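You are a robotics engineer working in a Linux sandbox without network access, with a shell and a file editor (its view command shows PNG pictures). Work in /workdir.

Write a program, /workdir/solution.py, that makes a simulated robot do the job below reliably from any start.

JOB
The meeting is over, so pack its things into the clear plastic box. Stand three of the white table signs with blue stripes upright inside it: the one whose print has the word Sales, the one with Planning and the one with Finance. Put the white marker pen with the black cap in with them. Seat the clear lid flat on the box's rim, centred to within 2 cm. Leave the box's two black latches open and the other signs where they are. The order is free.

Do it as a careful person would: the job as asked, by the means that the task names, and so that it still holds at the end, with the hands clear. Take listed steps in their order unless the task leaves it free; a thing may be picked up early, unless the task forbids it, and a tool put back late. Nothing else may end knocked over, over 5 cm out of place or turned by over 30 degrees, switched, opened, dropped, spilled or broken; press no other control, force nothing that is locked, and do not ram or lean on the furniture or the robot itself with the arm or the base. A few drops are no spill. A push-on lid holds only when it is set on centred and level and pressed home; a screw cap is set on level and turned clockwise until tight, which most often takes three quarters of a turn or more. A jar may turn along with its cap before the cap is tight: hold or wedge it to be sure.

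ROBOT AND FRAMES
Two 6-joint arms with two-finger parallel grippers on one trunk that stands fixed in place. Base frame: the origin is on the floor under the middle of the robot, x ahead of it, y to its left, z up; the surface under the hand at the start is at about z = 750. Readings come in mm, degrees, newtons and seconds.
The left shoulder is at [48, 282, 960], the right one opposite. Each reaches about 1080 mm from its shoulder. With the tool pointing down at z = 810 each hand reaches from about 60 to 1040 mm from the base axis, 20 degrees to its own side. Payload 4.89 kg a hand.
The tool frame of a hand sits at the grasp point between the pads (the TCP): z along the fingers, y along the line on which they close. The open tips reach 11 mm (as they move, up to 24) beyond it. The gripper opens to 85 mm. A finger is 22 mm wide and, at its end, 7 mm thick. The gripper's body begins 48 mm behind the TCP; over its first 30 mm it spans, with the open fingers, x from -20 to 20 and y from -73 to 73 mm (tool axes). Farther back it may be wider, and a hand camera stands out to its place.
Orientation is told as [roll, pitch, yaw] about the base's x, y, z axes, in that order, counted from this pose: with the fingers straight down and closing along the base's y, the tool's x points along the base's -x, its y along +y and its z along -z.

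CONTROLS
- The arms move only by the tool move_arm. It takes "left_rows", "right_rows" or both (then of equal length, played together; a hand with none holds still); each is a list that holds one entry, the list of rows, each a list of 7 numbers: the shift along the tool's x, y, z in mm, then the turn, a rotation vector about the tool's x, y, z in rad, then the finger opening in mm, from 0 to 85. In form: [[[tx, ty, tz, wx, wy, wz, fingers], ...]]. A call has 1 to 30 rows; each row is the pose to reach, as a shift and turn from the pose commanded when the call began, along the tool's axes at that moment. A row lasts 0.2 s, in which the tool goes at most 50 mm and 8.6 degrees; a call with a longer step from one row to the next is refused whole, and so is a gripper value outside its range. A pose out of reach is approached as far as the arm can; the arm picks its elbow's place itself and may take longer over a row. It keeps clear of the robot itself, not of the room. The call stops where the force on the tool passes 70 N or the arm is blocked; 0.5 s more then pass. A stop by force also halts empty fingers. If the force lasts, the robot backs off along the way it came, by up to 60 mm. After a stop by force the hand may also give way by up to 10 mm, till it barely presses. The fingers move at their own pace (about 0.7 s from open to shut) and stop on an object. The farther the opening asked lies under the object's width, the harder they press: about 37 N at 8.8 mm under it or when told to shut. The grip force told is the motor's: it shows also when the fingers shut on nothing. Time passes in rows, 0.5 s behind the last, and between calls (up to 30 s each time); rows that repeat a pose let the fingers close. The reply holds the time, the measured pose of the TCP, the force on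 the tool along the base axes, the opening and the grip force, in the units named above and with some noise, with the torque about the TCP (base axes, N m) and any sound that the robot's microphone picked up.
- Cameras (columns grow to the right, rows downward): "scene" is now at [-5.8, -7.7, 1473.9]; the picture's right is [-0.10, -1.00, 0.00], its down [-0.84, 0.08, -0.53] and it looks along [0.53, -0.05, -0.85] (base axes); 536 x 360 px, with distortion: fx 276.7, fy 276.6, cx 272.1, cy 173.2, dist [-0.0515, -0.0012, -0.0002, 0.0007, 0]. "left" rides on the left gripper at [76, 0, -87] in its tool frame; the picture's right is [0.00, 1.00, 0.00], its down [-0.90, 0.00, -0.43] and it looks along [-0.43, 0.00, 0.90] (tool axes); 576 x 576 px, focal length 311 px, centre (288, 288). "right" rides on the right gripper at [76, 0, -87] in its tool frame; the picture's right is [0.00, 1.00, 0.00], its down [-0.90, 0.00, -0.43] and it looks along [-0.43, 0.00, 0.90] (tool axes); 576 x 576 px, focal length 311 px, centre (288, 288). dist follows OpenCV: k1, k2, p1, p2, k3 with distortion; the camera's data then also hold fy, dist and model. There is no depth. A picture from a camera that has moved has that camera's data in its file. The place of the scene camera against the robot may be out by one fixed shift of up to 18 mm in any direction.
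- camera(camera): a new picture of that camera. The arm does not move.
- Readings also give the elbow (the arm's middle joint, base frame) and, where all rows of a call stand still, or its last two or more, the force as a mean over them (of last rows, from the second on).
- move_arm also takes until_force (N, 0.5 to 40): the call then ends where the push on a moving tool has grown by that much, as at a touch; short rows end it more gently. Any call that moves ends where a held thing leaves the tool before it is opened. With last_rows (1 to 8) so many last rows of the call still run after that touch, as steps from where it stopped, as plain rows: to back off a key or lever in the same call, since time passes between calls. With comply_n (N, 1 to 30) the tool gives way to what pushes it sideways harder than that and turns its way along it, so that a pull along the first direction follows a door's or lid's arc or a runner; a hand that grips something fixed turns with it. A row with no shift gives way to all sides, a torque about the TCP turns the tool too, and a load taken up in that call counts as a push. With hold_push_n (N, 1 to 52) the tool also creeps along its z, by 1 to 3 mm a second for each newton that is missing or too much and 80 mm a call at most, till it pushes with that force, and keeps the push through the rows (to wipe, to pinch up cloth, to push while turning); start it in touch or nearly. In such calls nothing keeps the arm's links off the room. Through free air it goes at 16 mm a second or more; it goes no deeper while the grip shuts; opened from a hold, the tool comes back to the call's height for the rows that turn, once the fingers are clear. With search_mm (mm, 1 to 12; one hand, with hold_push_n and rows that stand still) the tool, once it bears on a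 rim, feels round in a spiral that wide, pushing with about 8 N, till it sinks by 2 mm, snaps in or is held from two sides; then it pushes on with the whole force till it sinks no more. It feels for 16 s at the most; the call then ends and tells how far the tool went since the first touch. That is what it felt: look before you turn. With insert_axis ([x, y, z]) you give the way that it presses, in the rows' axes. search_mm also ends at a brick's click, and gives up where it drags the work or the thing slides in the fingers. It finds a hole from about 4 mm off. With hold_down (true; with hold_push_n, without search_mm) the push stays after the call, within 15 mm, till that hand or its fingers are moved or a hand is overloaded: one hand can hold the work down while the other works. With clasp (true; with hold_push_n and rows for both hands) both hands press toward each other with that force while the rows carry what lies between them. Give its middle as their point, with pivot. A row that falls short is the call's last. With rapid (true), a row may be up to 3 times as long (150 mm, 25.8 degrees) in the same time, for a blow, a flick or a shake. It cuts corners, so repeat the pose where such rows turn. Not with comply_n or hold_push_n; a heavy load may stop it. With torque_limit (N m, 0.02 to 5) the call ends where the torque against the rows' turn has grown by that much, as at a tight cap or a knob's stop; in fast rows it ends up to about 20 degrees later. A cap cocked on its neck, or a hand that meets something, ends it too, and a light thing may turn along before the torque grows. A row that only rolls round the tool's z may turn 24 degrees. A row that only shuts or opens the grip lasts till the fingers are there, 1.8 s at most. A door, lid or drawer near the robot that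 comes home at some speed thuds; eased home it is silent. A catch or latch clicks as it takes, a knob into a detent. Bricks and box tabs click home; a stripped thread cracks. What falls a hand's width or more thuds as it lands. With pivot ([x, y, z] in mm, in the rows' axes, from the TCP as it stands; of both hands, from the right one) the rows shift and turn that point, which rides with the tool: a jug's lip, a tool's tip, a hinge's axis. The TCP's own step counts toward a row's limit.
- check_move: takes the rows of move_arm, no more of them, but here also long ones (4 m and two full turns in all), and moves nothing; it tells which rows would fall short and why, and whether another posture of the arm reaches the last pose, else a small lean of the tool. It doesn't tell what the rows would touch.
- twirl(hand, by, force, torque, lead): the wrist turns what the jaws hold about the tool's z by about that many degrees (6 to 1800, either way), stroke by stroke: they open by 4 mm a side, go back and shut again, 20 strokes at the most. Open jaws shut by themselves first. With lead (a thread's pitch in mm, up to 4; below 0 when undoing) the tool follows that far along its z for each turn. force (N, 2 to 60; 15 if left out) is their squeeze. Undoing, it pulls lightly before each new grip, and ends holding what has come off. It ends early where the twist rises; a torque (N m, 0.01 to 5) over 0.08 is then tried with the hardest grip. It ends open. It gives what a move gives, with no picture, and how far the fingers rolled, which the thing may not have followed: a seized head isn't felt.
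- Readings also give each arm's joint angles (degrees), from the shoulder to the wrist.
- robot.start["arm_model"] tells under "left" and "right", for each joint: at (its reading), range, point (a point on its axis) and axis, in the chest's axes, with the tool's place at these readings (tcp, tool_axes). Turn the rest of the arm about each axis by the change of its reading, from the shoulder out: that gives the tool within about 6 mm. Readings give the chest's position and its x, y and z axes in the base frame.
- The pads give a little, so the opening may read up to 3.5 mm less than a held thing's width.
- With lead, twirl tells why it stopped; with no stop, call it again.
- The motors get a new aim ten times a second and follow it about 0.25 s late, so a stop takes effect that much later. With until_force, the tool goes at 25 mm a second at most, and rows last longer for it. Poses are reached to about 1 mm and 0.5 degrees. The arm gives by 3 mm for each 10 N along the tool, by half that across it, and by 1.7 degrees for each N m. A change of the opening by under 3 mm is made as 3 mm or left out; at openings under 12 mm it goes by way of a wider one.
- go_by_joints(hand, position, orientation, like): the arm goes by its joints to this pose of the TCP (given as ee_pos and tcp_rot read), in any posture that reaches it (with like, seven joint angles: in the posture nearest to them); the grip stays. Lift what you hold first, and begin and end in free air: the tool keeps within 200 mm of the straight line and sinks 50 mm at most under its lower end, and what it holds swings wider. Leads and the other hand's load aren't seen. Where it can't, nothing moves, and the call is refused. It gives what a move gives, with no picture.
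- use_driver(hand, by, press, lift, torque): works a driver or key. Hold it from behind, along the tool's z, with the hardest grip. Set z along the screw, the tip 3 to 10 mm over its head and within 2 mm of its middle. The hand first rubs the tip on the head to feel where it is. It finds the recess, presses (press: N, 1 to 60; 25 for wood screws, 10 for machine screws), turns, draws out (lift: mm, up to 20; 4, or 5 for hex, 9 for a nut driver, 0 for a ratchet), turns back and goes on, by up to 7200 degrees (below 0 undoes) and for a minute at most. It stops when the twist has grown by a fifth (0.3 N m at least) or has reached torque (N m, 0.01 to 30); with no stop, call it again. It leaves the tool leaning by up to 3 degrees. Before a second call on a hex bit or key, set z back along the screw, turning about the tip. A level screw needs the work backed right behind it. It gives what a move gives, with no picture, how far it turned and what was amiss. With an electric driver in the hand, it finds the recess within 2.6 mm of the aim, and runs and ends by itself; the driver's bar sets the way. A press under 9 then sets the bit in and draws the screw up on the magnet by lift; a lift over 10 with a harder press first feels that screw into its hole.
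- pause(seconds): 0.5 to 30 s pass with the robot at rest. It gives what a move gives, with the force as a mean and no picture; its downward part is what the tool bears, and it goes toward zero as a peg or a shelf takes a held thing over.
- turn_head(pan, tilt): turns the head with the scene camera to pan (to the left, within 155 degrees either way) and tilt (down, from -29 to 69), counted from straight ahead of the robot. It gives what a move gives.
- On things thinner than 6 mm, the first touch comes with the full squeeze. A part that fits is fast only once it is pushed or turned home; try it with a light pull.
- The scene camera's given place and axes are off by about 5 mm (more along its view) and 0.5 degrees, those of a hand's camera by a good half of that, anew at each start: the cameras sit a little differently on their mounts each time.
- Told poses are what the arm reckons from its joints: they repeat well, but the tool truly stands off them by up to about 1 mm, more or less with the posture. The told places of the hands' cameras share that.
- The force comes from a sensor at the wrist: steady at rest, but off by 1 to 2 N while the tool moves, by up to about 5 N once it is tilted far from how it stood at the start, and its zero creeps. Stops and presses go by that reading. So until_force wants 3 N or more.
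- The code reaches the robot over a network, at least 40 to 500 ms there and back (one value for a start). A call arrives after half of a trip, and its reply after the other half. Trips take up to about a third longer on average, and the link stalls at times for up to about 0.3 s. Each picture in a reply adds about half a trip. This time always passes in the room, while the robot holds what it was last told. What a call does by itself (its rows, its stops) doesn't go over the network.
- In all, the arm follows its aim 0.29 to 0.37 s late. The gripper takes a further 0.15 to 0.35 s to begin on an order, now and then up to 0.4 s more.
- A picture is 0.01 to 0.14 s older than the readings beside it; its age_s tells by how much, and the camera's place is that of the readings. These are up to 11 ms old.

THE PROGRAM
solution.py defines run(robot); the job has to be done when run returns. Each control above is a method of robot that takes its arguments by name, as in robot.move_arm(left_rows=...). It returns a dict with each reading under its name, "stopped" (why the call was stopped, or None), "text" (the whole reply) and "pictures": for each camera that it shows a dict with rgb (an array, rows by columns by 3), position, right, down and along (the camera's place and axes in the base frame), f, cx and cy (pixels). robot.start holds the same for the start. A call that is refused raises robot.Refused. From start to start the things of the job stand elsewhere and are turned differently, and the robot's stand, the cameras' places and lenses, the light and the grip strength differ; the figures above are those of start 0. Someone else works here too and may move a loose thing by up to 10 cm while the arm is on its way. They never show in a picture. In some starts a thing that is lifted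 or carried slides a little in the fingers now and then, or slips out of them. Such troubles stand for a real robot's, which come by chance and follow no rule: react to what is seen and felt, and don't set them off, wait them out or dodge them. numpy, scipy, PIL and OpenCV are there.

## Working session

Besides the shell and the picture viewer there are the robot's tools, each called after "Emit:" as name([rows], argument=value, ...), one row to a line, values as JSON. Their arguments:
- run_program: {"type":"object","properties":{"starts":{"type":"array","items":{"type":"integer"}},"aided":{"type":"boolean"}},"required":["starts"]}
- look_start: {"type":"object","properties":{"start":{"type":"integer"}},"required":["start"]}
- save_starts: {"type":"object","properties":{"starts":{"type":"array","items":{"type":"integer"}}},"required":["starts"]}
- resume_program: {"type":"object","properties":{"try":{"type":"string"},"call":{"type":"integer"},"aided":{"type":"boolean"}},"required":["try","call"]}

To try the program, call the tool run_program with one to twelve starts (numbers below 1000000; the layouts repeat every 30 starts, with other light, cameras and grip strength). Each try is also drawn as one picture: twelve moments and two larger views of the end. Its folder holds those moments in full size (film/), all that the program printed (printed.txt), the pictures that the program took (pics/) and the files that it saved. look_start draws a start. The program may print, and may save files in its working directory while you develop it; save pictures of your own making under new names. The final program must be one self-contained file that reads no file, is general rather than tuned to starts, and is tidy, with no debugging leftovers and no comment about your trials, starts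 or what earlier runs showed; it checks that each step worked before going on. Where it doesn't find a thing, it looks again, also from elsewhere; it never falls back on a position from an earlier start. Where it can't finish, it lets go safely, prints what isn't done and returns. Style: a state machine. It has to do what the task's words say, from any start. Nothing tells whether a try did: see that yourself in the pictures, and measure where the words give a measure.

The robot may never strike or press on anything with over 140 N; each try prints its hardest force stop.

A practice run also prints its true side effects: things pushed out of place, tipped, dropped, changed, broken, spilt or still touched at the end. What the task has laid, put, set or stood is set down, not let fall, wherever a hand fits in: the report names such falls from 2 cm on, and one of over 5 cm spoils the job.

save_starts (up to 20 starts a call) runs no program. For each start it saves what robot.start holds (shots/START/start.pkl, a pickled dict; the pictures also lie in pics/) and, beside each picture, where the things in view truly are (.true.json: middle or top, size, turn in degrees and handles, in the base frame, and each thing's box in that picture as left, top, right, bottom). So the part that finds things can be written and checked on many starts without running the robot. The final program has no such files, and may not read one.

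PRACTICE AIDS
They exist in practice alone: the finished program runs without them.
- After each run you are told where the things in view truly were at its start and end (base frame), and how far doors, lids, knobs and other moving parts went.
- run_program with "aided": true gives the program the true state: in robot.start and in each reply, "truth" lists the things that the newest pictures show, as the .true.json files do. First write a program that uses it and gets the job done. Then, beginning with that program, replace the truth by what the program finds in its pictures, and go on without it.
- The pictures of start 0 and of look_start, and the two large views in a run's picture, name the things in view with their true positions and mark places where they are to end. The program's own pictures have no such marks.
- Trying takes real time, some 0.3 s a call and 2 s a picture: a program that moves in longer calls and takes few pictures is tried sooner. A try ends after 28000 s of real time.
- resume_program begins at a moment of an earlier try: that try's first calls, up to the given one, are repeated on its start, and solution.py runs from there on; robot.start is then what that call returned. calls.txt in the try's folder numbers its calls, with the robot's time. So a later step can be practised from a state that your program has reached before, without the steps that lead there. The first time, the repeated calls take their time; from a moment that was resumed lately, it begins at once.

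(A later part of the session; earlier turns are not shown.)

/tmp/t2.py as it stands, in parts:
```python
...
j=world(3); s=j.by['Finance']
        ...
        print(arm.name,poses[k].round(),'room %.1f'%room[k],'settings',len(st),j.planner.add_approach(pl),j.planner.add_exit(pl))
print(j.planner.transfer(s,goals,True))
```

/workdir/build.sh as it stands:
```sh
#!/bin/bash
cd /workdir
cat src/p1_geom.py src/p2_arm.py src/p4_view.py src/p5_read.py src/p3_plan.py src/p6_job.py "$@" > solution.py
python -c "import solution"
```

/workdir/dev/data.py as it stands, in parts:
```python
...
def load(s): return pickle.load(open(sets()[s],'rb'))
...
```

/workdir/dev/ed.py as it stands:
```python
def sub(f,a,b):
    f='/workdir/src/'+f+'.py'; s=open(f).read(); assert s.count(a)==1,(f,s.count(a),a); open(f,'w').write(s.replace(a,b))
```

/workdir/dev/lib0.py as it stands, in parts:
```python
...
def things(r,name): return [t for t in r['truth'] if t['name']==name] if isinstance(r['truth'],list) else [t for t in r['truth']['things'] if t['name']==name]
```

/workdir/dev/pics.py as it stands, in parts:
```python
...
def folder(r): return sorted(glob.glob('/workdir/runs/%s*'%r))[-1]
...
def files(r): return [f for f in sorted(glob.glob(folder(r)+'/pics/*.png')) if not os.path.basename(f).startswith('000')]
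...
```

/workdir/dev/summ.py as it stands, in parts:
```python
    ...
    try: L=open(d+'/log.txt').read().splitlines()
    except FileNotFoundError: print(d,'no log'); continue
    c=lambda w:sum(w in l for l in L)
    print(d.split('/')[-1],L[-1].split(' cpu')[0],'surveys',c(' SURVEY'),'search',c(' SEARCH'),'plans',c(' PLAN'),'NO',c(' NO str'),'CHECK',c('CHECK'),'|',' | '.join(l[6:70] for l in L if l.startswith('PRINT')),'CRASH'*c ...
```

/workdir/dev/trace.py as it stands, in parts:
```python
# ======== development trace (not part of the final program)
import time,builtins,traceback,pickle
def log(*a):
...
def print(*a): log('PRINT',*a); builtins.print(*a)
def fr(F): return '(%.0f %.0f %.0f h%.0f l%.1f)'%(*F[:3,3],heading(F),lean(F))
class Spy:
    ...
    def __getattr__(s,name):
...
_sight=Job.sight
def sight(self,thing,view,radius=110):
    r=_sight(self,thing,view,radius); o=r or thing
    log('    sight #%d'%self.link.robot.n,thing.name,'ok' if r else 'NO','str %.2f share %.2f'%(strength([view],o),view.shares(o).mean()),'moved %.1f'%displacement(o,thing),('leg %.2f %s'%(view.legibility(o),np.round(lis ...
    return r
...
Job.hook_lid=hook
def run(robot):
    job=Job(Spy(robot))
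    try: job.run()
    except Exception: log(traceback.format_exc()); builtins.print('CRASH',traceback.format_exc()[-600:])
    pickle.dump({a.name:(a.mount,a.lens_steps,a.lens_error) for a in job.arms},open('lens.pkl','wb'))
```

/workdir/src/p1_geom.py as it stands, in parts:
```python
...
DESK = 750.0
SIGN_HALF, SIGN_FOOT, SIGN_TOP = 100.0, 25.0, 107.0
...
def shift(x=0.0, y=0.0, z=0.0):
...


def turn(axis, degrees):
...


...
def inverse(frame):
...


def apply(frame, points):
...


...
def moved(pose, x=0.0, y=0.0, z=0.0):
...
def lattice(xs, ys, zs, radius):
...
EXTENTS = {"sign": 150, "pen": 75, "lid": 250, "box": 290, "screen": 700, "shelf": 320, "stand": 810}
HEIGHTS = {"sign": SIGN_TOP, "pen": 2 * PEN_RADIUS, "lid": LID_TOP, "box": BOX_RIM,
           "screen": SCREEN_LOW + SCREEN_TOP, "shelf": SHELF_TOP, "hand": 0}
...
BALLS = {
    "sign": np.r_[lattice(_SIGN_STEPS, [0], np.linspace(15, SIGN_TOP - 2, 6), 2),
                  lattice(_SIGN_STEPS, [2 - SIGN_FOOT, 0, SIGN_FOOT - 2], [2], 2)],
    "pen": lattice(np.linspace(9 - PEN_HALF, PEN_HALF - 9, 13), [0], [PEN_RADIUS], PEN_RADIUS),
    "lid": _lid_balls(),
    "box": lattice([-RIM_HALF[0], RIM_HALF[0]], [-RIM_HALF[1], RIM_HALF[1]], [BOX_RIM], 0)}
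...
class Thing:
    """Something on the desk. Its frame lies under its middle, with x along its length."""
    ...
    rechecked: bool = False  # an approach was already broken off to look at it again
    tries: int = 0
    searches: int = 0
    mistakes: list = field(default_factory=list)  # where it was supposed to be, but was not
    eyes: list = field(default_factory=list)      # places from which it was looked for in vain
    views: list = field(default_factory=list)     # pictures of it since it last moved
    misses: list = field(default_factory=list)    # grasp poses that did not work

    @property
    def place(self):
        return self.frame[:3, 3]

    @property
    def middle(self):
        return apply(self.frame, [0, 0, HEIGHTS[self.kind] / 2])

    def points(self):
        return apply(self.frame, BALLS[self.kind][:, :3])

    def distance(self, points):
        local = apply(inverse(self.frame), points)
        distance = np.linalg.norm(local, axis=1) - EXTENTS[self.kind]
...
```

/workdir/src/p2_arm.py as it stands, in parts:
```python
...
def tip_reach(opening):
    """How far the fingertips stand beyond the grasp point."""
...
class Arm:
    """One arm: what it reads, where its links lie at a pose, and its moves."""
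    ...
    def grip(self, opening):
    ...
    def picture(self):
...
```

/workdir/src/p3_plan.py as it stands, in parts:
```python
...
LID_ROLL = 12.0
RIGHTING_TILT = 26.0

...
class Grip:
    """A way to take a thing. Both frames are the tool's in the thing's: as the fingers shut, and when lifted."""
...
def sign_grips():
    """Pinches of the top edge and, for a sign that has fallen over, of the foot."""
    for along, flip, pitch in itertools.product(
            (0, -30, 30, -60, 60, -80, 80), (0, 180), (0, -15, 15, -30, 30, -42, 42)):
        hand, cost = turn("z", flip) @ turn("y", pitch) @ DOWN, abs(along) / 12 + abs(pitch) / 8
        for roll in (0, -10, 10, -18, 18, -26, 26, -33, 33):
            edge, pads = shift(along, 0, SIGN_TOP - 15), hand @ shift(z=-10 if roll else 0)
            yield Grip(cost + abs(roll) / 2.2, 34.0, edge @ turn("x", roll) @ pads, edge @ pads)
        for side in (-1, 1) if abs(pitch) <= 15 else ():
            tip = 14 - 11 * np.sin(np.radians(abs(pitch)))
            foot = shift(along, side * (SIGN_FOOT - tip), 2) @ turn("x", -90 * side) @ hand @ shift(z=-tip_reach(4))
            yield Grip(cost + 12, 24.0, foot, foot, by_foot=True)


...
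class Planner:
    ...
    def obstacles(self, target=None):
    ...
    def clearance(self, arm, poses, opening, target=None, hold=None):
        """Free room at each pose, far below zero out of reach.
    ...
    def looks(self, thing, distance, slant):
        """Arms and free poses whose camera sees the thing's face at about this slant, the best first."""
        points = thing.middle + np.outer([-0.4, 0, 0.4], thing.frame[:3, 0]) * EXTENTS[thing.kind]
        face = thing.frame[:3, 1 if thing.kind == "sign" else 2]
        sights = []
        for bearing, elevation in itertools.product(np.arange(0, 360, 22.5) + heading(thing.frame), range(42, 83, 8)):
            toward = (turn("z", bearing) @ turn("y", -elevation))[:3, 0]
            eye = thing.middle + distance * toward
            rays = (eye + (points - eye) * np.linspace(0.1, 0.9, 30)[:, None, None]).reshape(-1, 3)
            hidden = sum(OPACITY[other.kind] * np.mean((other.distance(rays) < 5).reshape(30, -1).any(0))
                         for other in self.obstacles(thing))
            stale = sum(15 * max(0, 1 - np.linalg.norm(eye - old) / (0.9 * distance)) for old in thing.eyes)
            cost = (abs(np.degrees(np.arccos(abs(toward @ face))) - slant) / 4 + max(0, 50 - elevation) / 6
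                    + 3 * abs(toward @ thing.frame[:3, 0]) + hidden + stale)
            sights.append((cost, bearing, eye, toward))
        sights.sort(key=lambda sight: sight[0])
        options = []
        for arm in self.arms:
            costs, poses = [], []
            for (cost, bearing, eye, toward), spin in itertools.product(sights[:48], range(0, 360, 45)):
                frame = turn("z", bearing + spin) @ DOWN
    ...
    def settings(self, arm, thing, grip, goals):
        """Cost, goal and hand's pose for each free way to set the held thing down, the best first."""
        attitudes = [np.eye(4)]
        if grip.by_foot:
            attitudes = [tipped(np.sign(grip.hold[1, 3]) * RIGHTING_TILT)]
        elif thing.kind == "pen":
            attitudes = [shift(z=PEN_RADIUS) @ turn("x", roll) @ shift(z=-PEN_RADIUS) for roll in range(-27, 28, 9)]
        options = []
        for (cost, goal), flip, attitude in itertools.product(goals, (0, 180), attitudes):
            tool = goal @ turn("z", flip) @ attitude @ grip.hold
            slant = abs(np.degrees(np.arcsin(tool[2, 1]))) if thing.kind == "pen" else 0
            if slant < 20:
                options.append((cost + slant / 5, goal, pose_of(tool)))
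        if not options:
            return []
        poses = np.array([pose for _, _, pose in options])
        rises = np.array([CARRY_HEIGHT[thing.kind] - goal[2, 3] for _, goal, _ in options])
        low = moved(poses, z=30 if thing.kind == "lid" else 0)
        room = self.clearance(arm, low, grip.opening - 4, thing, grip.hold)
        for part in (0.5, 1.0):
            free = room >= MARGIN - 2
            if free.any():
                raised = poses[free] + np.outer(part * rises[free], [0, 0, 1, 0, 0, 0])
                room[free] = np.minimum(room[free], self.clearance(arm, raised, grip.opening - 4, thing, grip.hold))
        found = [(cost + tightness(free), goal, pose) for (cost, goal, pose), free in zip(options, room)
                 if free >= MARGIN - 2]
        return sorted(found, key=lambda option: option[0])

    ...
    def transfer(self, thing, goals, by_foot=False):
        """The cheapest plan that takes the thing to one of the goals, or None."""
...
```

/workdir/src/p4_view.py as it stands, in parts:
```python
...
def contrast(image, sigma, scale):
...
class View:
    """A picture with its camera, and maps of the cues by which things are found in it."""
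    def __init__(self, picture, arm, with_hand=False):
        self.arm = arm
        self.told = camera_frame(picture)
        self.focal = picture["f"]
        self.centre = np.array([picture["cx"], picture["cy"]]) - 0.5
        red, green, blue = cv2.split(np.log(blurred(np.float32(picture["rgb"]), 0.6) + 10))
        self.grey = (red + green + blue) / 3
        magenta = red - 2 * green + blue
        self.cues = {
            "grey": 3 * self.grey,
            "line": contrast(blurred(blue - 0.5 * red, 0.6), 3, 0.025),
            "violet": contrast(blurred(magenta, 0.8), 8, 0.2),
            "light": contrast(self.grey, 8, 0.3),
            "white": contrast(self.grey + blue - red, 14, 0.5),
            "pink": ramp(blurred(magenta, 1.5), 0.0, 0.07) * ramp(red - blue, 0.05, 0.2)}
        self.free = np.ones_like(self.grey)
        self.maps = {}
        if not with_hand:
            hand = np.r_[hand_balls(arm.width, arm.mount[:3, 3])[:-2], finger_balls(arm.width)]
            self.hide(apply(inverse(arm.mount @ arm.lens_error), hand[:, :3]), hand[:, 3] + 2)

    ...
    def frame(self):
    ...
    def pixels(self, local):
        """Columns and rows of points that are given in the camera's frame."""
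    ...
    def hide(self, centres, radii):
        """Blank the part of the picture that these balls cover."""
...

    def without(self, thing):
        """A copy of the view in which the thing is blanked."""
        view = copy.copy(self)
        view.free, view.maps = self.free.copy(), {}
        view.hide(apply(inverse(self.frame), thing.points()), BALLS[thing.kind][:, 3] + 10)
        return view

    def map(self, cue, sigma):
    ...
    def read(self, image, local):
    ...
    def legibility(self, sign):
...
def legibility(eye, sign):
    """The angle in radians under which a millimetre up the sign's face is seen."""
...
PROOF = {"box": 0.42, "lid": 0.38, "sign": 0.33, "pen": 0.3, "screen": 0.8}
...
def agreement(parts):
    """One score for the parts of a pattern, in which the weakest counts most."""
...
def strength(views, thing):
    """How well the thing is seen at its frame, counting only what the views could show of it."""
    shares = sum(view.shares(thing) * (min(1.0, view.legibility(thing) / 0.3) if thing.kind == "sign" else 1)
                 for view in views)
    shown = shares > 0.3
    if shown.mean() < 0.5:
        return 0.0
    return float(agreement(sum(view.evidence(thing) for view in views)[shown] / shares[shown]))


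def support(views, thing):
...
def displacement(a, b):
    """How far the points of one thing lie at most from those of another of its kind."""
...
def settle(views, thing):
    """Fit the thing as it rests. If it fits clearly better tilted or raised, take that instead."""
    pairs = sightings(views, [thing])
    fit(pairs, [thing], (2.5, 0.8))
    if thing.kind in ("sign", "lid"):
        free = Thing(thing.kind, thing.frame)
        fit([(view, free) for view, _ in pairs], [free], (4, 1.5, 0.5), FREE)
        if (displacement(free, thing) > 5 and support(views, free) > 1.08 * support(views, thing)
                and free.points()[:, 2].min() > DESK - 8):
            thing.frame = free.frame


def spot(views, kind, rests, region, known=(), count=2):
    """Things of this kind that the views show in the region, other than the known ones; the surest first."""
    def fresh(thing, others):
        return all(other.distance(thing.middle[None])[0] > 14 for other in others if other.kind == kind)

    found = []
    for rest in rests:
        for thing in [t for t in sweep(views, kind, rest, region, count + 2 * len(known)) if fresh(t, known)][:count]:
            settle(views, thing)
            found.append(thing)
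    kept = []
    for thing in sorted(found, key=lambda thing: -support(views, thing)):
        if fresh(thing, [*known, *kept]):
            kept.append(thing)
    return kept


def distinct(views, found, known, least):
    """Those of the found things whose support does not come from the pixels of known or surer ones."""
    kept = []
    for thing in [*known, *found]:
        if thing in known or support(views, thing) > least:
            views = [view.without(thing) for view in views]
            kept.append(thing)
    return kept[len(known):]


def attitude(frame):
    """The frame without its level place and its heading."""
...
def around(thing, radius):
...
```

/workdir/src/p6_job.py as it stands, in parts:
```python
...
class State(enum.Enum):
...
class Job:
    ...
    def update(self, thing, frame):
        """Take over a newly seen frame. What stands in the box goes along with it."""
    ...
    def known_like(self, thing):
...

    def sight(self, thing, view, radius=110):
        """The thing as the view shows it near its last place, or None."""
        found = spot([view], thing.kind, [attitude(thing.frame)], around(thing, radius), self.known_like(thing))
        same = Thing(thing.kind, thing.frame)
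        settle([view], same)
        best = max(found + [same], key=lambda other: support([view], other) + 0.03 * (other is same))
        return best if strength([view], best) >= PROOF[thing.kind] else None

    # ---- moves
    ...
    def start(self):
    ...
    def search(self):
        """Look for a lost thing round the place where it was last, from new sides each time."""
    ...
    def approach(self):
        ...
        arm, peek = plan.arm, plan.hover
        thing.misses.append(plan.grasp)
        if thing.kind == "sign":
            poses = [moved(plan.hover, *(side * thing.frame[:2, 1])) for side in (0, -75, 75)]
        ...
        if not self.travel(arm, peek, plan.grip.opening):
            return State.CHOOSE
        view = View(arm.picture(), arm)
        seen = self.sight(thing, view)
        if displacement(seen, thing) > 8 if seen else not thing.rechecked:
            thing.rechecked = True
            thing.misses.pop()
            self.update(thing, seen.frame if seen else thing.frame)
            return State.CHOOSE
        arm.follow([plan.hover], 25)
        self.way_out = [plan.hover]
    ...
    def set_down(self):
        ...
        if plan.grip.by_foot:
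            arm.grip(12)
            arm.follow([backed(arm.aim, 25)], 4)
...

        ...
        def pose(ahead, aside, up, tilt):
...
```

```bash
cd /workdir; cat > dev/odd.py <<'E'
"""print the unusual lines of a log"""
import sys,glob,re
for pat in sys.argv[1:]:
  for d in sorted(glob.glob('/workdir/runs/%s'%pat),key=lambda d:int(d.split('start')[1])):
    print('==',d.split('/')[-1])
    for l in open(d+'/log.txt').read().splitlines():
        show=False
        if 'sight' in l:
            m=re.search(r'str (\S+) share (\S+) moved (\S+)',l); show=' NO ' in l or float(m[3])>7
        elif 'INSPECT' in l:
            m=re.search(r'err \[(\S+), (\S+), (\S+)\]',l)
            show='sure=0' in l or (m and max(abs(float(x)) for x in m.groups())>3.5 and 'other' not in l) or re.search(r' l[1-9]',l) or (re.search(r' (75[3-9]|88\d) h',l) and 'done=0' in l)
        elif 'PLAN' in l: show='DESK' in l or 'None' in l
        elif 'SURVEY' in l: show=not l.startswith('#2-') or 'pen(' not in l or 'lid(' not in l or 'box(' not in l or l.count('?(')!=4; l=re.sub(r' 750 h| l0.0| lens.*',' ',l)
        elif 'move_arm' in l: show='changed by' not in l or 'heard' in l
        elif 'hooked' in l: v=eval(l.split('at')[1]); show=v[2]>8
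        else: show=any(w in l for w in('PRINT','SEARCH','CHECK','Trace','Error','File','DROP','SLIP')) and 'All is' not in l
        if show: print(re.sub(r' cpu\S+','',l.strip())[:190])
E
python dev/odd.py '019_start[124578]'
```

```text
== 019_start1
#0-2 t6 START  ->SURVEY
#44-47 t80 INSPECT Sales (798 -302 749 h102 l1.4) sure=1 lost=0 done=0 err [0.5, 0.2, -1.2] yaw+0.2 truetilt 0
#81-86 t159 INSPECT Sales (799 -302 749 h102 l1.4) sure=1 lost=0 done=0 err [1.0, 0.2, -1.2] yaw+0.2 truetilt 0
sight #164 Planning ok str 0.62 share 1.00 moved 13.7 leg 0.72 [0.71 0.84 0.71] (673 246 757 h80 l2.8)
#161-164 t344 INSPECT Planning (673 246 757 h80 l2.8) sure=1 lost=0 done=1 err [-3.3, 1.9, 2.8] yaw+2.5 truetilt 0
== 019_start2
#0-2 t6 START  ->SURVEY
sight #58 pen NO str 0.27 share 1.00 moved 0.0
sight #61 pen ok str 0.55 share 1.00 moved 7.1  (564 482 750 h4 l0.0)
sight #92 Sales NO str 0.25 share 0.49 moved 0.0 leg 0.25 [0.81 0.57 0.55]
#129 move_arm [538.3, -593.1, 949.7] w 0.0 F [0.3, -1.0, 0.9] stopped in row 7 (right hand): the held thing left the tool; the comma
PRINT Setback: the Planning slipped out of the fingers
#131-140 t268 SEARCH Planning (537 -591 750 h140 l0.0) sure=0 lost=0 done=0 err [-0.5, 1.3, -0.5] yaw+0.3 truetilt 0
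sight #149 Sales NO str 0.59 share 0.46 moved 0.0 leg 0.38 [0.69 0.63 0.56]
PRINT Setback: the right arm did not reach its pose
sight #208 lid NO str 0.00 share 0.24 moved 0.0
sight #214 lid NO str 0.00 share 0.24 moved 0.0
hooked at [0.3, 0.2, 9.6, 2.2, -0.2, 0.1]
== 019_start4
#0-2 t7 START  ->SURVEY
#2-34 t51 SURVEY box(537 161 109 ) lid(401 -275 8 ) pen(466 429 0 ) screen(788 -30 90 ) ?(688 -299 83 ) ?(482 -610 43 ) ?(601 599 104 )
#47-78 t130 SURVEY box(537 161 109 ) lid(401 -275 8 ) pen(466 429 0 ) screen(788 -30 90 ) Sales(688 -299 83 ) Planning(482 -611 43 ) other sign(601 600 104 ) ?(261 201 77 )
== 019_start5
#0-2 t7 START  ->SURVEY
#2-34 t52 SURVEY box(521 171 91 ) lid(418 -246 8 ) pen(470 479 0 ) screen(793 21 90 ) ?(692 -401 92 ) ?(525 -561 161 ) ?(262 169 109 )
sight #62 box NO str 0.00 share 0.27 moved 0.0
sight #138 Finance NO str 0.40 share 0.61 moved 0.0 leg 0.34 [0.68 0.65 0.91]
sight #144 Finance NO str 0.43 share 0.61 moved 0.0 leg 0.35 [0.67 0.68 0.91]
#158-161 t361 INSPECT Finance (455 202 754 h90 l0.0) sure=1 lost=0 done=1 err [-0.7, -5.6, -0.5] yaw-0.6 truetilt 0
== 019_start7
#0-2 t7 START  ->SURVEY
#2-34 t56 SURVEY box(619 121 91 ) lid(480 -296 8 ) pen(567 430 -0 ) screen(889 -26 90 ) ?(817 -140 749 h97 l1.1) ?(605 -711 67 ) ?(700 600 104 ) ?(401 1 73 ) ?(602 -91 1 )
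sight #42  ok str 0.45 share 0.79 moved 17.6 leg 0.58 [0.64 0.63 0.66] (704 583 750 h104 l0.0)
#34-42 t86 INSPECT other sign (704 583 750 h104 l0.0) sure=0 lost=0 done=0 err [4.4, -16.8, -0.5] yaw-0.3 truetilt 0
sight #51  NO str 0.03 share 1.00 moved 0.0 leg 0.69 [0.47 0.43 0.4 ]
sight #54  NO str 0.02 share 1.00 moved 0.0 leg 0.69 [0.46 0.32 0.35]
#48-54 t112 INSPECT  (602 -91 750 h1 l0.0) sure=0 lost=0 done=0 err [201.0, -92.2, -0.5] yaw-71.7 truetilt 0
#54-57 t117 INSPECT Sales (817 -140 749 h97 l1.1) sure=1 lost=0 done=0 err [0.3, -0.8, -1.2] yaw+0.7 truetilt 0
sight #68 pen NO str 0.30 share 0.94 moved 0.0
sight #82 box NO str 0.00 share 0.22 moved 0.0
#92-98 t209 INSPECT Sales (817 -140 749 h97 l1.1) sure=1 lost=0 done=0 err [0.2, -0.3, -1.2] yaw+0.8 truetilt 0
sight #124 Planning NO str 0.28 share 0.84 moved 0.0 leg 0.31 [0.69 0.5  0.46]
sight #132 Finance ok str 0.40 share 0.64 moved 47.5 leg 0.48 [0.66 0.69 0.68] (387 -44 750 h73 l0.0)
sight #140 Planning NO str 0.29 share 0.84 moved 0.0 leg 0.31 [0.7  0.49 0.47]
sight #161 Finance ok str 0.58 share 1.00 moved 47.4 leg 0.55 [0.68 0.63 0.95] (401 2 750 h73 l0.0)
sight #167 Finance NO str 0.61 share 0.33 moved 0.0 leg 0.33 [0.69 0.67 0.66]
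sight #185 Finance ok str 0.42 share 0.78 moved 17.2 leg 0.70 [0.68 0.63 0.95] (683 174 754 h89 l0.0)
#182-185 t430 INSPECT Finance (683 174 754 h89 l0.0) sure=1 lost=0 done=1 err [2.0, 17.7, -0.5] yaw-0.5 truetilt 0
hooked at [-1.3, -0.3, 9.9, 2.1, 0.1, -0.1]
== 019_start8
#0-2 t6 START  ->SURVEY
#47-50 t93 INSPECT Planning (560 -557 749 h153 l1.2) sure=1 lost=0 done=0 err [1.5, 0.4, -1.1] yaw+0.1 truetilt 0
#131-137 t291 INSPECT Planning (560 -557 749 h153 l1.2) sure=1 lost=0 done=0 err [1.4, 0.4, -1.1] yaw+0.3 truetilt 0
#147 move_arm [630.3, -481.2, 1040.5] w 0.0 F [1.1, 0.5, -0.9] stopped in row 6 (right hand): the held thing left the tool; the comma {'heard': 'thud'}
PRINT Setback: the Planning slipped out of the fingers
#149-158 t336 SEARCH Planning (539 -562 750 h137 l0.0) sure=0 lost=0 done=0 err [0.1, -0.2, -0.5] yaw+0.2 truetilt 0
sight #183 Planning ok str 0.62 share 1.00 moved 16.9 leg 0.80 [0.45 0.47 0.4 ] (684 237 756 h115 l9.1)
#180-183 t404 INSPECT Planning (684 237 756 h115 l9.1) sure=1 lost=0 done=0 err [-4.9, -2.0, 0.5] yaw+2.0 truetilt 0
sight #188 Planning ok str 0.47 share 0.98 moved 39.7 leg 0.17 [0.39 0.16 0.28] (718 227 756 h-67 l9.1)
sight #191 Planning ok str 0.50 share 1.00 moved 22.7 leg 0.45 [0.71 0.94 0.64] (701 240 764 h111 l3.8)
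#188-191 t420 INSPECT Planning (701 240 764 h111 l3.8) sure=1 lost=0 done=1 err [6.2, -4.1, 9.1] yaw-1.7 truetilt 0
```

```bash
cd /workdir; grep -n "did not reach" -B9 -A5 runs/019_start2/log.txt | cut -c1-180; cat >> dev/pics.py <<'E'
def at_call(r,n):
    """picture file taken at call n"""
    calls=[l.split() for l in open(folder(r)+'/calls.txt') if l[0].isdigit()]
    cams=[int(c[0]) for c in calls if c[-1]=='camera']
    return files(r)[cams.index(n)]
E
./py - <<'E'
from pics import *
ims=[]
for r,n in (('019_start2',58),('019_start2',61),('019_start7',68),('019_start8',183),('019_start7',185),('019_start1',164)):
    f=at_call(r,n); ims.append(cv2.imread(f)[20:440,78:498])
cv2.imwrite('/tmp/m.png',np.vstack([np.hstack(ims[:3]),np.hstack(ims[3:])]))
E
```

```text
65-    sight #157 box ok str 0.78 share 0.53 moved 0.6  
66-#153-157 t306 cpu0.4 CARRY  ->SET_DOWN
67-      #159 move_arm [545.5, 191.9, 866.3] w 4.0 F [0.0, -0.7, -0.6] stopped in row 16 (right hand): the force on the tool changed by as mu 
68-#157-161 t322 cpu0.0 SET_DOWN  
69-    sight #166 box ok str 0.87 share 1.00 moved 0.7  
70-#161-166 t331 cpu0.7 INSPECT box (609 239 750 h91 l0.0) sure=1 lost=0 done=0 err [0.1, 0.8, -2.0] yaw+0.2 truetilt 0 
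71-    sight #169 Sales ok str 0.70 share 1.00 moved 1.3 leg 0.56 [0.94 0.7  0.64] 
72-#166-169 t334 cpu0.9 INSPECT Sales (545 272 754 h91 l0.0) sure=1 lost=0 done=1 err [0.9, -1.1, -0.5] yaw+0.1 truetilt 0 
73-#169-173 t341 INSPECT Planning -> setback
74:PRINT Setback: the right arm did not reach its pose
75-#173-174 t343 cpu0.0 RECOVER  
76-    sight #177 Planning ok str 0.57 share 1.00 moved 0.5 leg 0.70 [0.72 0.96 0.68] 
77-#174-177 t344 cpu0.8 INSPECT Planning (537 -591 750 h140 l0.0) sure=1 lost=0 done=0 err [0.3, 0.8, -0.5] yaw+0.0 truetilt 0 
78-#177-177 t344 cpu0.9 PLAN Planning ('right', [560.0, -610.0, 842.0, 0.0, 15.0, -40.0], '', 'box', '(672 275 754 h91 l0.0)', 2) ->APPROACH
79-    sight #180 Planning ok str 0.53 share 0.79 moved 2.9 leg 0.34 [0.67 0.89 0.64] 
```

View /tmp/m.png

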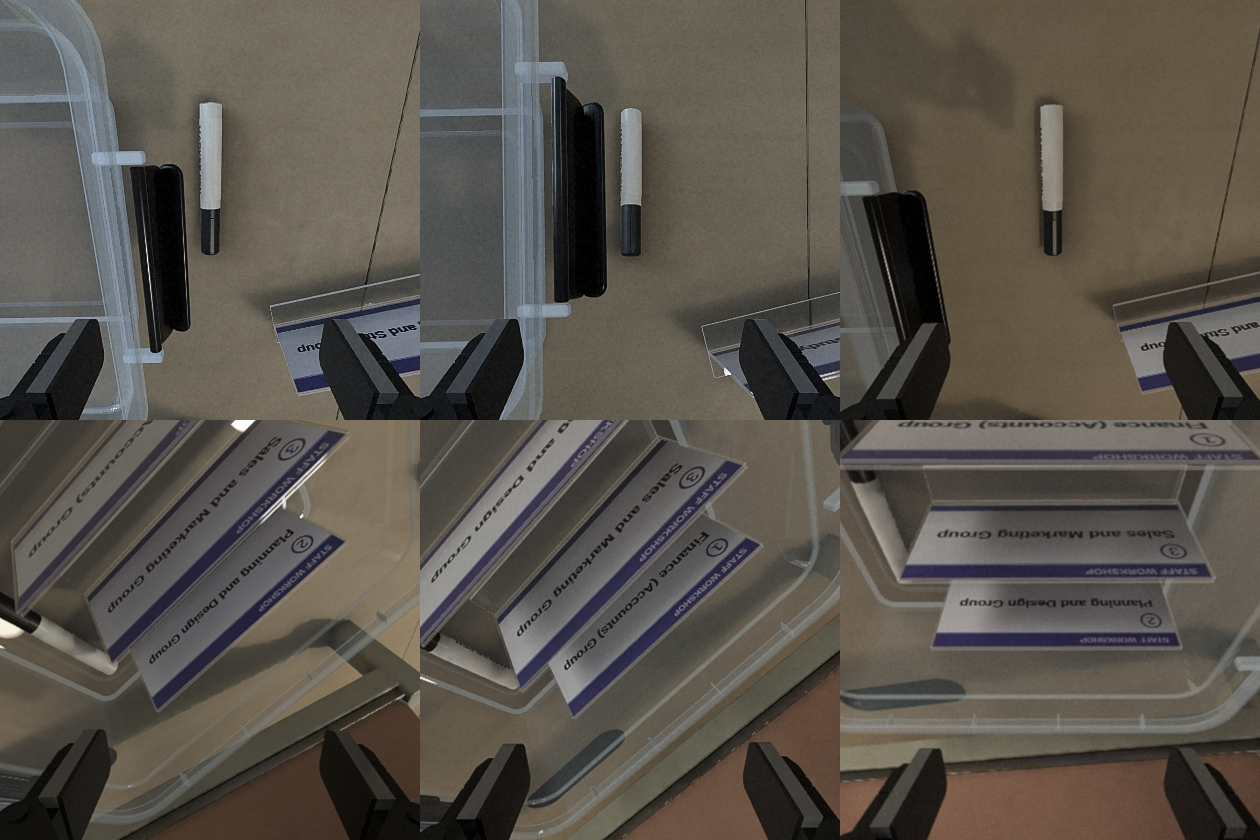

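```bash
cd /workdir; ./py - <<'E'
from ed import sub
# A: strength
sub('p4_view','''    """How well the thing is seen at its frame, counting only what the views could show of it."""
    shares = sum(view.shares(thing) * (min(1.0, view.legibility(thing) / 0.3) if thing.kind == "sign" else 1)
                 for view in views)
    shown = shares > 0.3
    if shown.mean() < 0.5:
        return 0.0
    return float(agreement(sum(view.evidence(thing) for view in views)[shown] / shares[shown]))
''','''    """How well the thing is seen at its frame. What the views cannot show of it counts as nearly proven."""
    shown = sum(view.shares(thing) * (min(1.0, view.legibility(thing) / 0.4) if thing.kind == "sign" else 1)
                for view in views)
    unseen = np.maximum(0, 1 - shown)
    evidence = sum(view.evidence(thing) for view in views) + 0.75 * PROOF[thing.kind] * unseen
    return float(agreement(evidence / (shown + unseen)))
''')
# B
sub('p4_view','''    def without(self, thing):
        """A copy of the view in which the thing is blanked."""
        view = copy.copy(self)
        view.free, view.maps = self.free.copy(), {}
        view.hide(apply(inverse(self.frame), thing.points()), BALLS[thing.kind][:, 3] + 10)
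        return view
''','''    def without(self, signs):
        """A copy of the view in which the printed faces of these signs are blanked."""
        view = copy.copy(self)
        view.free, view.maps = self.free.copy(), {}
        for sign in signs:
            face = lattice(np.linspace(-SIGN_HALF, SIGN_HALF, 9), [0], np.linspace(8, SIGN_TOP + 2, 5), 0)
            local = apply(inverse(self.frame) @ sign.frame, face[:, :3])
            local = local[local[:, 2] > 30]
            if len(local):
                cv2.fillConvexPoly(view.free, cv2.convexHull(np.int32(np.c_[self.pixels(local)].round())), 0)
        view.free = cv2.erode(view.free, np.ones((3, 3)))
        return view
''')
sub('p4_view','''    kept = []
    for thing in [*known, *found]:
        if thing in known or support(views, thing) > least:
            views = [view.without(thing) for view in views]
            kept.append(thing)
    return kept[len(known):]
''','''    kept = []
    for sign in found:
        if support([view.without([*known, *kept]) for view in views], sign) > least:
            kept.append(sign)
    return kept
''')
sub('p4_view','"""Those of the found things whose','"""Those of the found signs whose')
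# C
sub('p4_view','''        if (displacement(free, thing) > 5 and support(views, free) > 1.08 * support(views, thing)
                and free.points()[:, 2].min() > DESK - 8):
            thing.frame = free.frame
''','''        change = displacement(Thing(thing.kind, attitude(free.frame)), Thing(thing.kind, attitude(thing.frame)))
        if change > 5 and support(views, free) > 1.1 * support(views, thing) and free.points()[:, 2].min() > DESK - 8:
            thing.frame = free.frame
''')
# D
sub('p4_view','''"white": contrast(self.grey + blue - red, 14, 0.5),''','''"white": contrast(cv2.morphologyEx(self.grey + blue - red, cv2.MORPH_OPEN, np.ones((5, 5))), 14, 0.5),''')
# E
sub('p3_plan','''        points = thing.middle + np.outer([-0.4, 0, 0.4], thing.frame[:3, 0]) * EXTENTS[thing.kind]
''','''        points = apply(thing.frame, [(along * EXTENTS[thing.kind], 0, up * HEIGHTS[thing.kind])
                                     for along in (-0.5, 0, 0.5) for up in (0.15, 0.6)])
''')
# G
sub('p3_plan','''        for side in (-1, 1) if abs(pitch) <= 15 else ():
            tip = 14 - 11 * np.sin(np.radians(abs(pitch)))
            foot = shift(along, side * (SIGN_FOOT - tip), 2) @ turn("x", -90 * side) @ hand @ shift(z=-tip_reach(4))
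            yield Grip(cost + 12, 24.0, foot, foot, by_foot=True)
''','''        for side, roll in itertools.product((-1, 1), (0, 10, 20, 30)) if abs(pitch) <= 15 else ():
            overlap = 14 - 11 * np.sin(np.radians(abs(pitch)))
            edge = shift(along, side * (SIGN_FOOT - overlap / 2), 2) @ turn("x", -90 * side)
            pads = hand @ shift(z=overlap / 2 - tip_reach(4))
            yield Grip(cost + roll / 2.2, 30.0, edge @ turn("x", -side * roll) @ pads, edge @ pads, by_foot=True)
''')
sub('p3_plan','''        low = moved(poses, z=30 if thing.kind == "lid" else 0)
''','''        low = moved(poses, z=30 if thing.kind == "lid" else 12 * grip.by_foot)
''')
sub('p3_plan','''        room = self.clearance(arm, low, grip.opening - 4, thing, grip.hold)
''','''        opening = RIGHTING_OPENING if grip.by_foot else grip.opening - 4
        room = self.clearance(arm, low, opening, thing, grip.hold)
''')
sub('p3_plan','''self.clearance(arm, raised, grip.opening - 4, thing, grip.hold))''','''self.clearance(arm, raised, opening, thing, grip.hold))''')
sub('p3_plan','RIGHTING_TILT = 26.0','RIGHTING_TILT, RIGHTING_OPENING = 26.0, 12.0')
sub('p6_job','arm.grip(12)','arm.grip(RIGHTING_OPENING)')
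E
cat >> /tmp/t2.py <<'E'
p=j.planner.transfer(s,goals,True); print(p.arm.name,p.grasp.round(),np.round(p.exit),p.setting.round(),fr(p.goal))
E
sed -i 's/\[:14\]/[:0]/; s/^print(j.planner.transfer(s,goals,True))//' /tmp/t2.py; time ./py /tmp/t2.py
```

```text
(365 418 774 h87 l103.0) [417.06 415.27 762.32]
90
left [377. 452. 811.  13.  15.  90.] [[366. 452. 819.  13.  15.  90.]
 [342. 452. 835.  13.  15.  90.]
 [307. 452. 837.  13.  15.  90.]
 [307. 452. 995.  13.  15.  90.]] [ 324.  328.  779.  -65.    7. -164.] (339 372 750 h-150 l0.0)
real	0m3.522s
user	0m3.598s
sys	0m0.149s
```

```bash
cd /workdir; ./py - <<'E'
from ed import sub
sub('p1_geom','''    def points(self):''','''    @property
    def face(self):
        """The normal of the side by which it is recognised."""
        return self.frame[:3, 1 if self.kind == "sign" else 2]

    def points(self):''')
sub('p3_plan','''        face = thing.frame[:3, 1 if thing.kind == "sign" else 2]
''','')
sub('p3_plan','abs(toward @ face)','abs(toward @ thing.face)')
sub('p6_job','''    def sight(self, thing, view, radius=110):
        """The thing as the view shows it near its last place, or None."""
        found = spot([view], thing.kind, [attitude(thing.frame)], around(thing, radius), self.known_like(thing))
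        same = Thing(thing.kind, thing.frame)
        settle([view], same)
        best = max(found + [same], key=lambda other: support([view], other) + 0.03 * (other is same))
        return best if strength([view], best) >= PROOF[thing.kind] else None
''','''    def sight(self, thing, view):
        """The thing as the view shows it near its last place, or None."""
        toward_eye = thing.face * np.sign((view.eye - thing.middle) @ thing.face)
        view = view.without([sign for sign in self.planner.obstacles(thing) if sign.kind == "sign" and sign.name
                             and (sign.middle - thing.middle) @ toward_eye > 0])
        found = spot([view], thing.kind, [attitude(thing.frame)], around(thing, 115), self.known_like(thing))
        same = Thing(thing.kind, thing.frame)
        settle([view], same)
        best = max(found + [same], key=lambda other: strength([view], other) + 0.06 * (other is same))
        return best if strength([view], best) >= PROOF[thing.kind] else None
''')
sub('p6_job','''        view = View(arm.picture(), arm)
        seen = self.sight(thing, view)
        if displacement(seen, thing) > 8 if seen else not thing.rechecked:
            thing.rechecked = True
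            thing.misses.pop()
            self.update(thing, seen.frame if seen else thing.frame)
            return State.CHOOSE
''','''        seen = self.sight(thing, View(arm.picture(), arm))
        if not thing.rechecked and (seen is None or displacement(seen, thing) > 8):
            thing.rechecked = True
            thing.misses.pop()
            return State.CHOOSE
''')
sub('p6_job','''                continue
            self.update(thing, seen.frame)
''','''                continue
            thing.rechecked = thing.rechecked and displacement(seen, thing) < 8
            self.update(thing, seen.frame)
''')
s=open('dev/trace.py').read()
s=s.replace('''def sight(self,thing,view,radius=110):
    r=_sight(self,thing,view,radius); o=r or thing
''','''SIGHTS=[]
def sight(self,thing,view):
    r=_sight(self,thing,view); o=r or thing
    SIGHTS.append(dict(n=self.link.robot.n,width=view.arm.width,index=self.things.index(thing),things=[(t.kind,t.frame,t.name,t.lost) for t in self.things],truth=self.link.robot.truth,result=r and r.frame,state=sys._getframe(1).f_code.co_name))
''').replace('import time,','import sys,time,')
s=s.replace('''def run(robot):''','''_play=Arm.play
def play(self,poses,**o):
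    try: return _play(self,poses,**o)
    except Setback as e:
        if 'reach' in str(e): log('   SHORT',poses[-1].round(),self.pose.round(),self.link.last[self.name+'_joint angles'],self.link.last['text'][:300].replace('\\n',' '))
        raise
Arm.play=play
HOOK=[]
def run(robot):''').replace('''    try: job.run()''','''    for h in HOOK: h(job)
    try: job.run()''')+'''    pickle.dump(SIGHTS,open('sights.pkl','wb'))
'''
open('dev/trace.py','w').write(s)
E
cat > dev/drop.py <<'E'


# ======== practice only: let go of the load on purpose, to exercise the recovery
DROP_P={'sign':0.4,'pen':0.25,'lid':0.3}; DROP_MAX=2
def install(job):
    sp=job.link.robot; rng=np.random.default_rng(int(abs(sum(sp.start['left_ee_pos'])*10+sp.start['pictures']['left']['rgb'].sum()))%2**31)
    st=dict(load=None,left=None,n=0); inner=sp.__getattr__('move_arm')
    def move_arm(**kw):
        arm=job.arm
        if arm.load is not st['load']:
            st['load']=arm.load; st['left']=None
            if arm.load is not None and st['n']<DROP_MAX and not job.transfer.grip.by_foot and rng.random()<DROP_P[arm.load.kind]: st['left']=int(rng.uniform(6,60))
        key=arm.name+'_rows'
        if st['left'] is None: return inner(**kw)
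        rows=[list(r) for r in kw[key][0]]; per=3 if 'until_force' in kw else 1
        if st['left']>=len(rows)/per or rows[0][6]>0: st['left']-=len(rows)//per; return inner(**kw)
        k=st['left']*per; st['left']=None; st['n']+=1; rows=rows[:k+4]
        for r in rows[k:]: r[6]=arm.load_width+12
        r=inner(**{key:[rows]}); log('   DROP',arm.load.name,np.round(r[arm.name+'_ee_pos']).tolist())
        r=dict(inner(**{key:[[[0,0,0,0,0,0,0]]*2]})); r['stopped']='the held thing left the tool'
        return r
    sp.move_arm=move_arm
HOOK.append(install)
E
./build.sh dev/trace.py dev/drop.py
```

```text
(no output)
```

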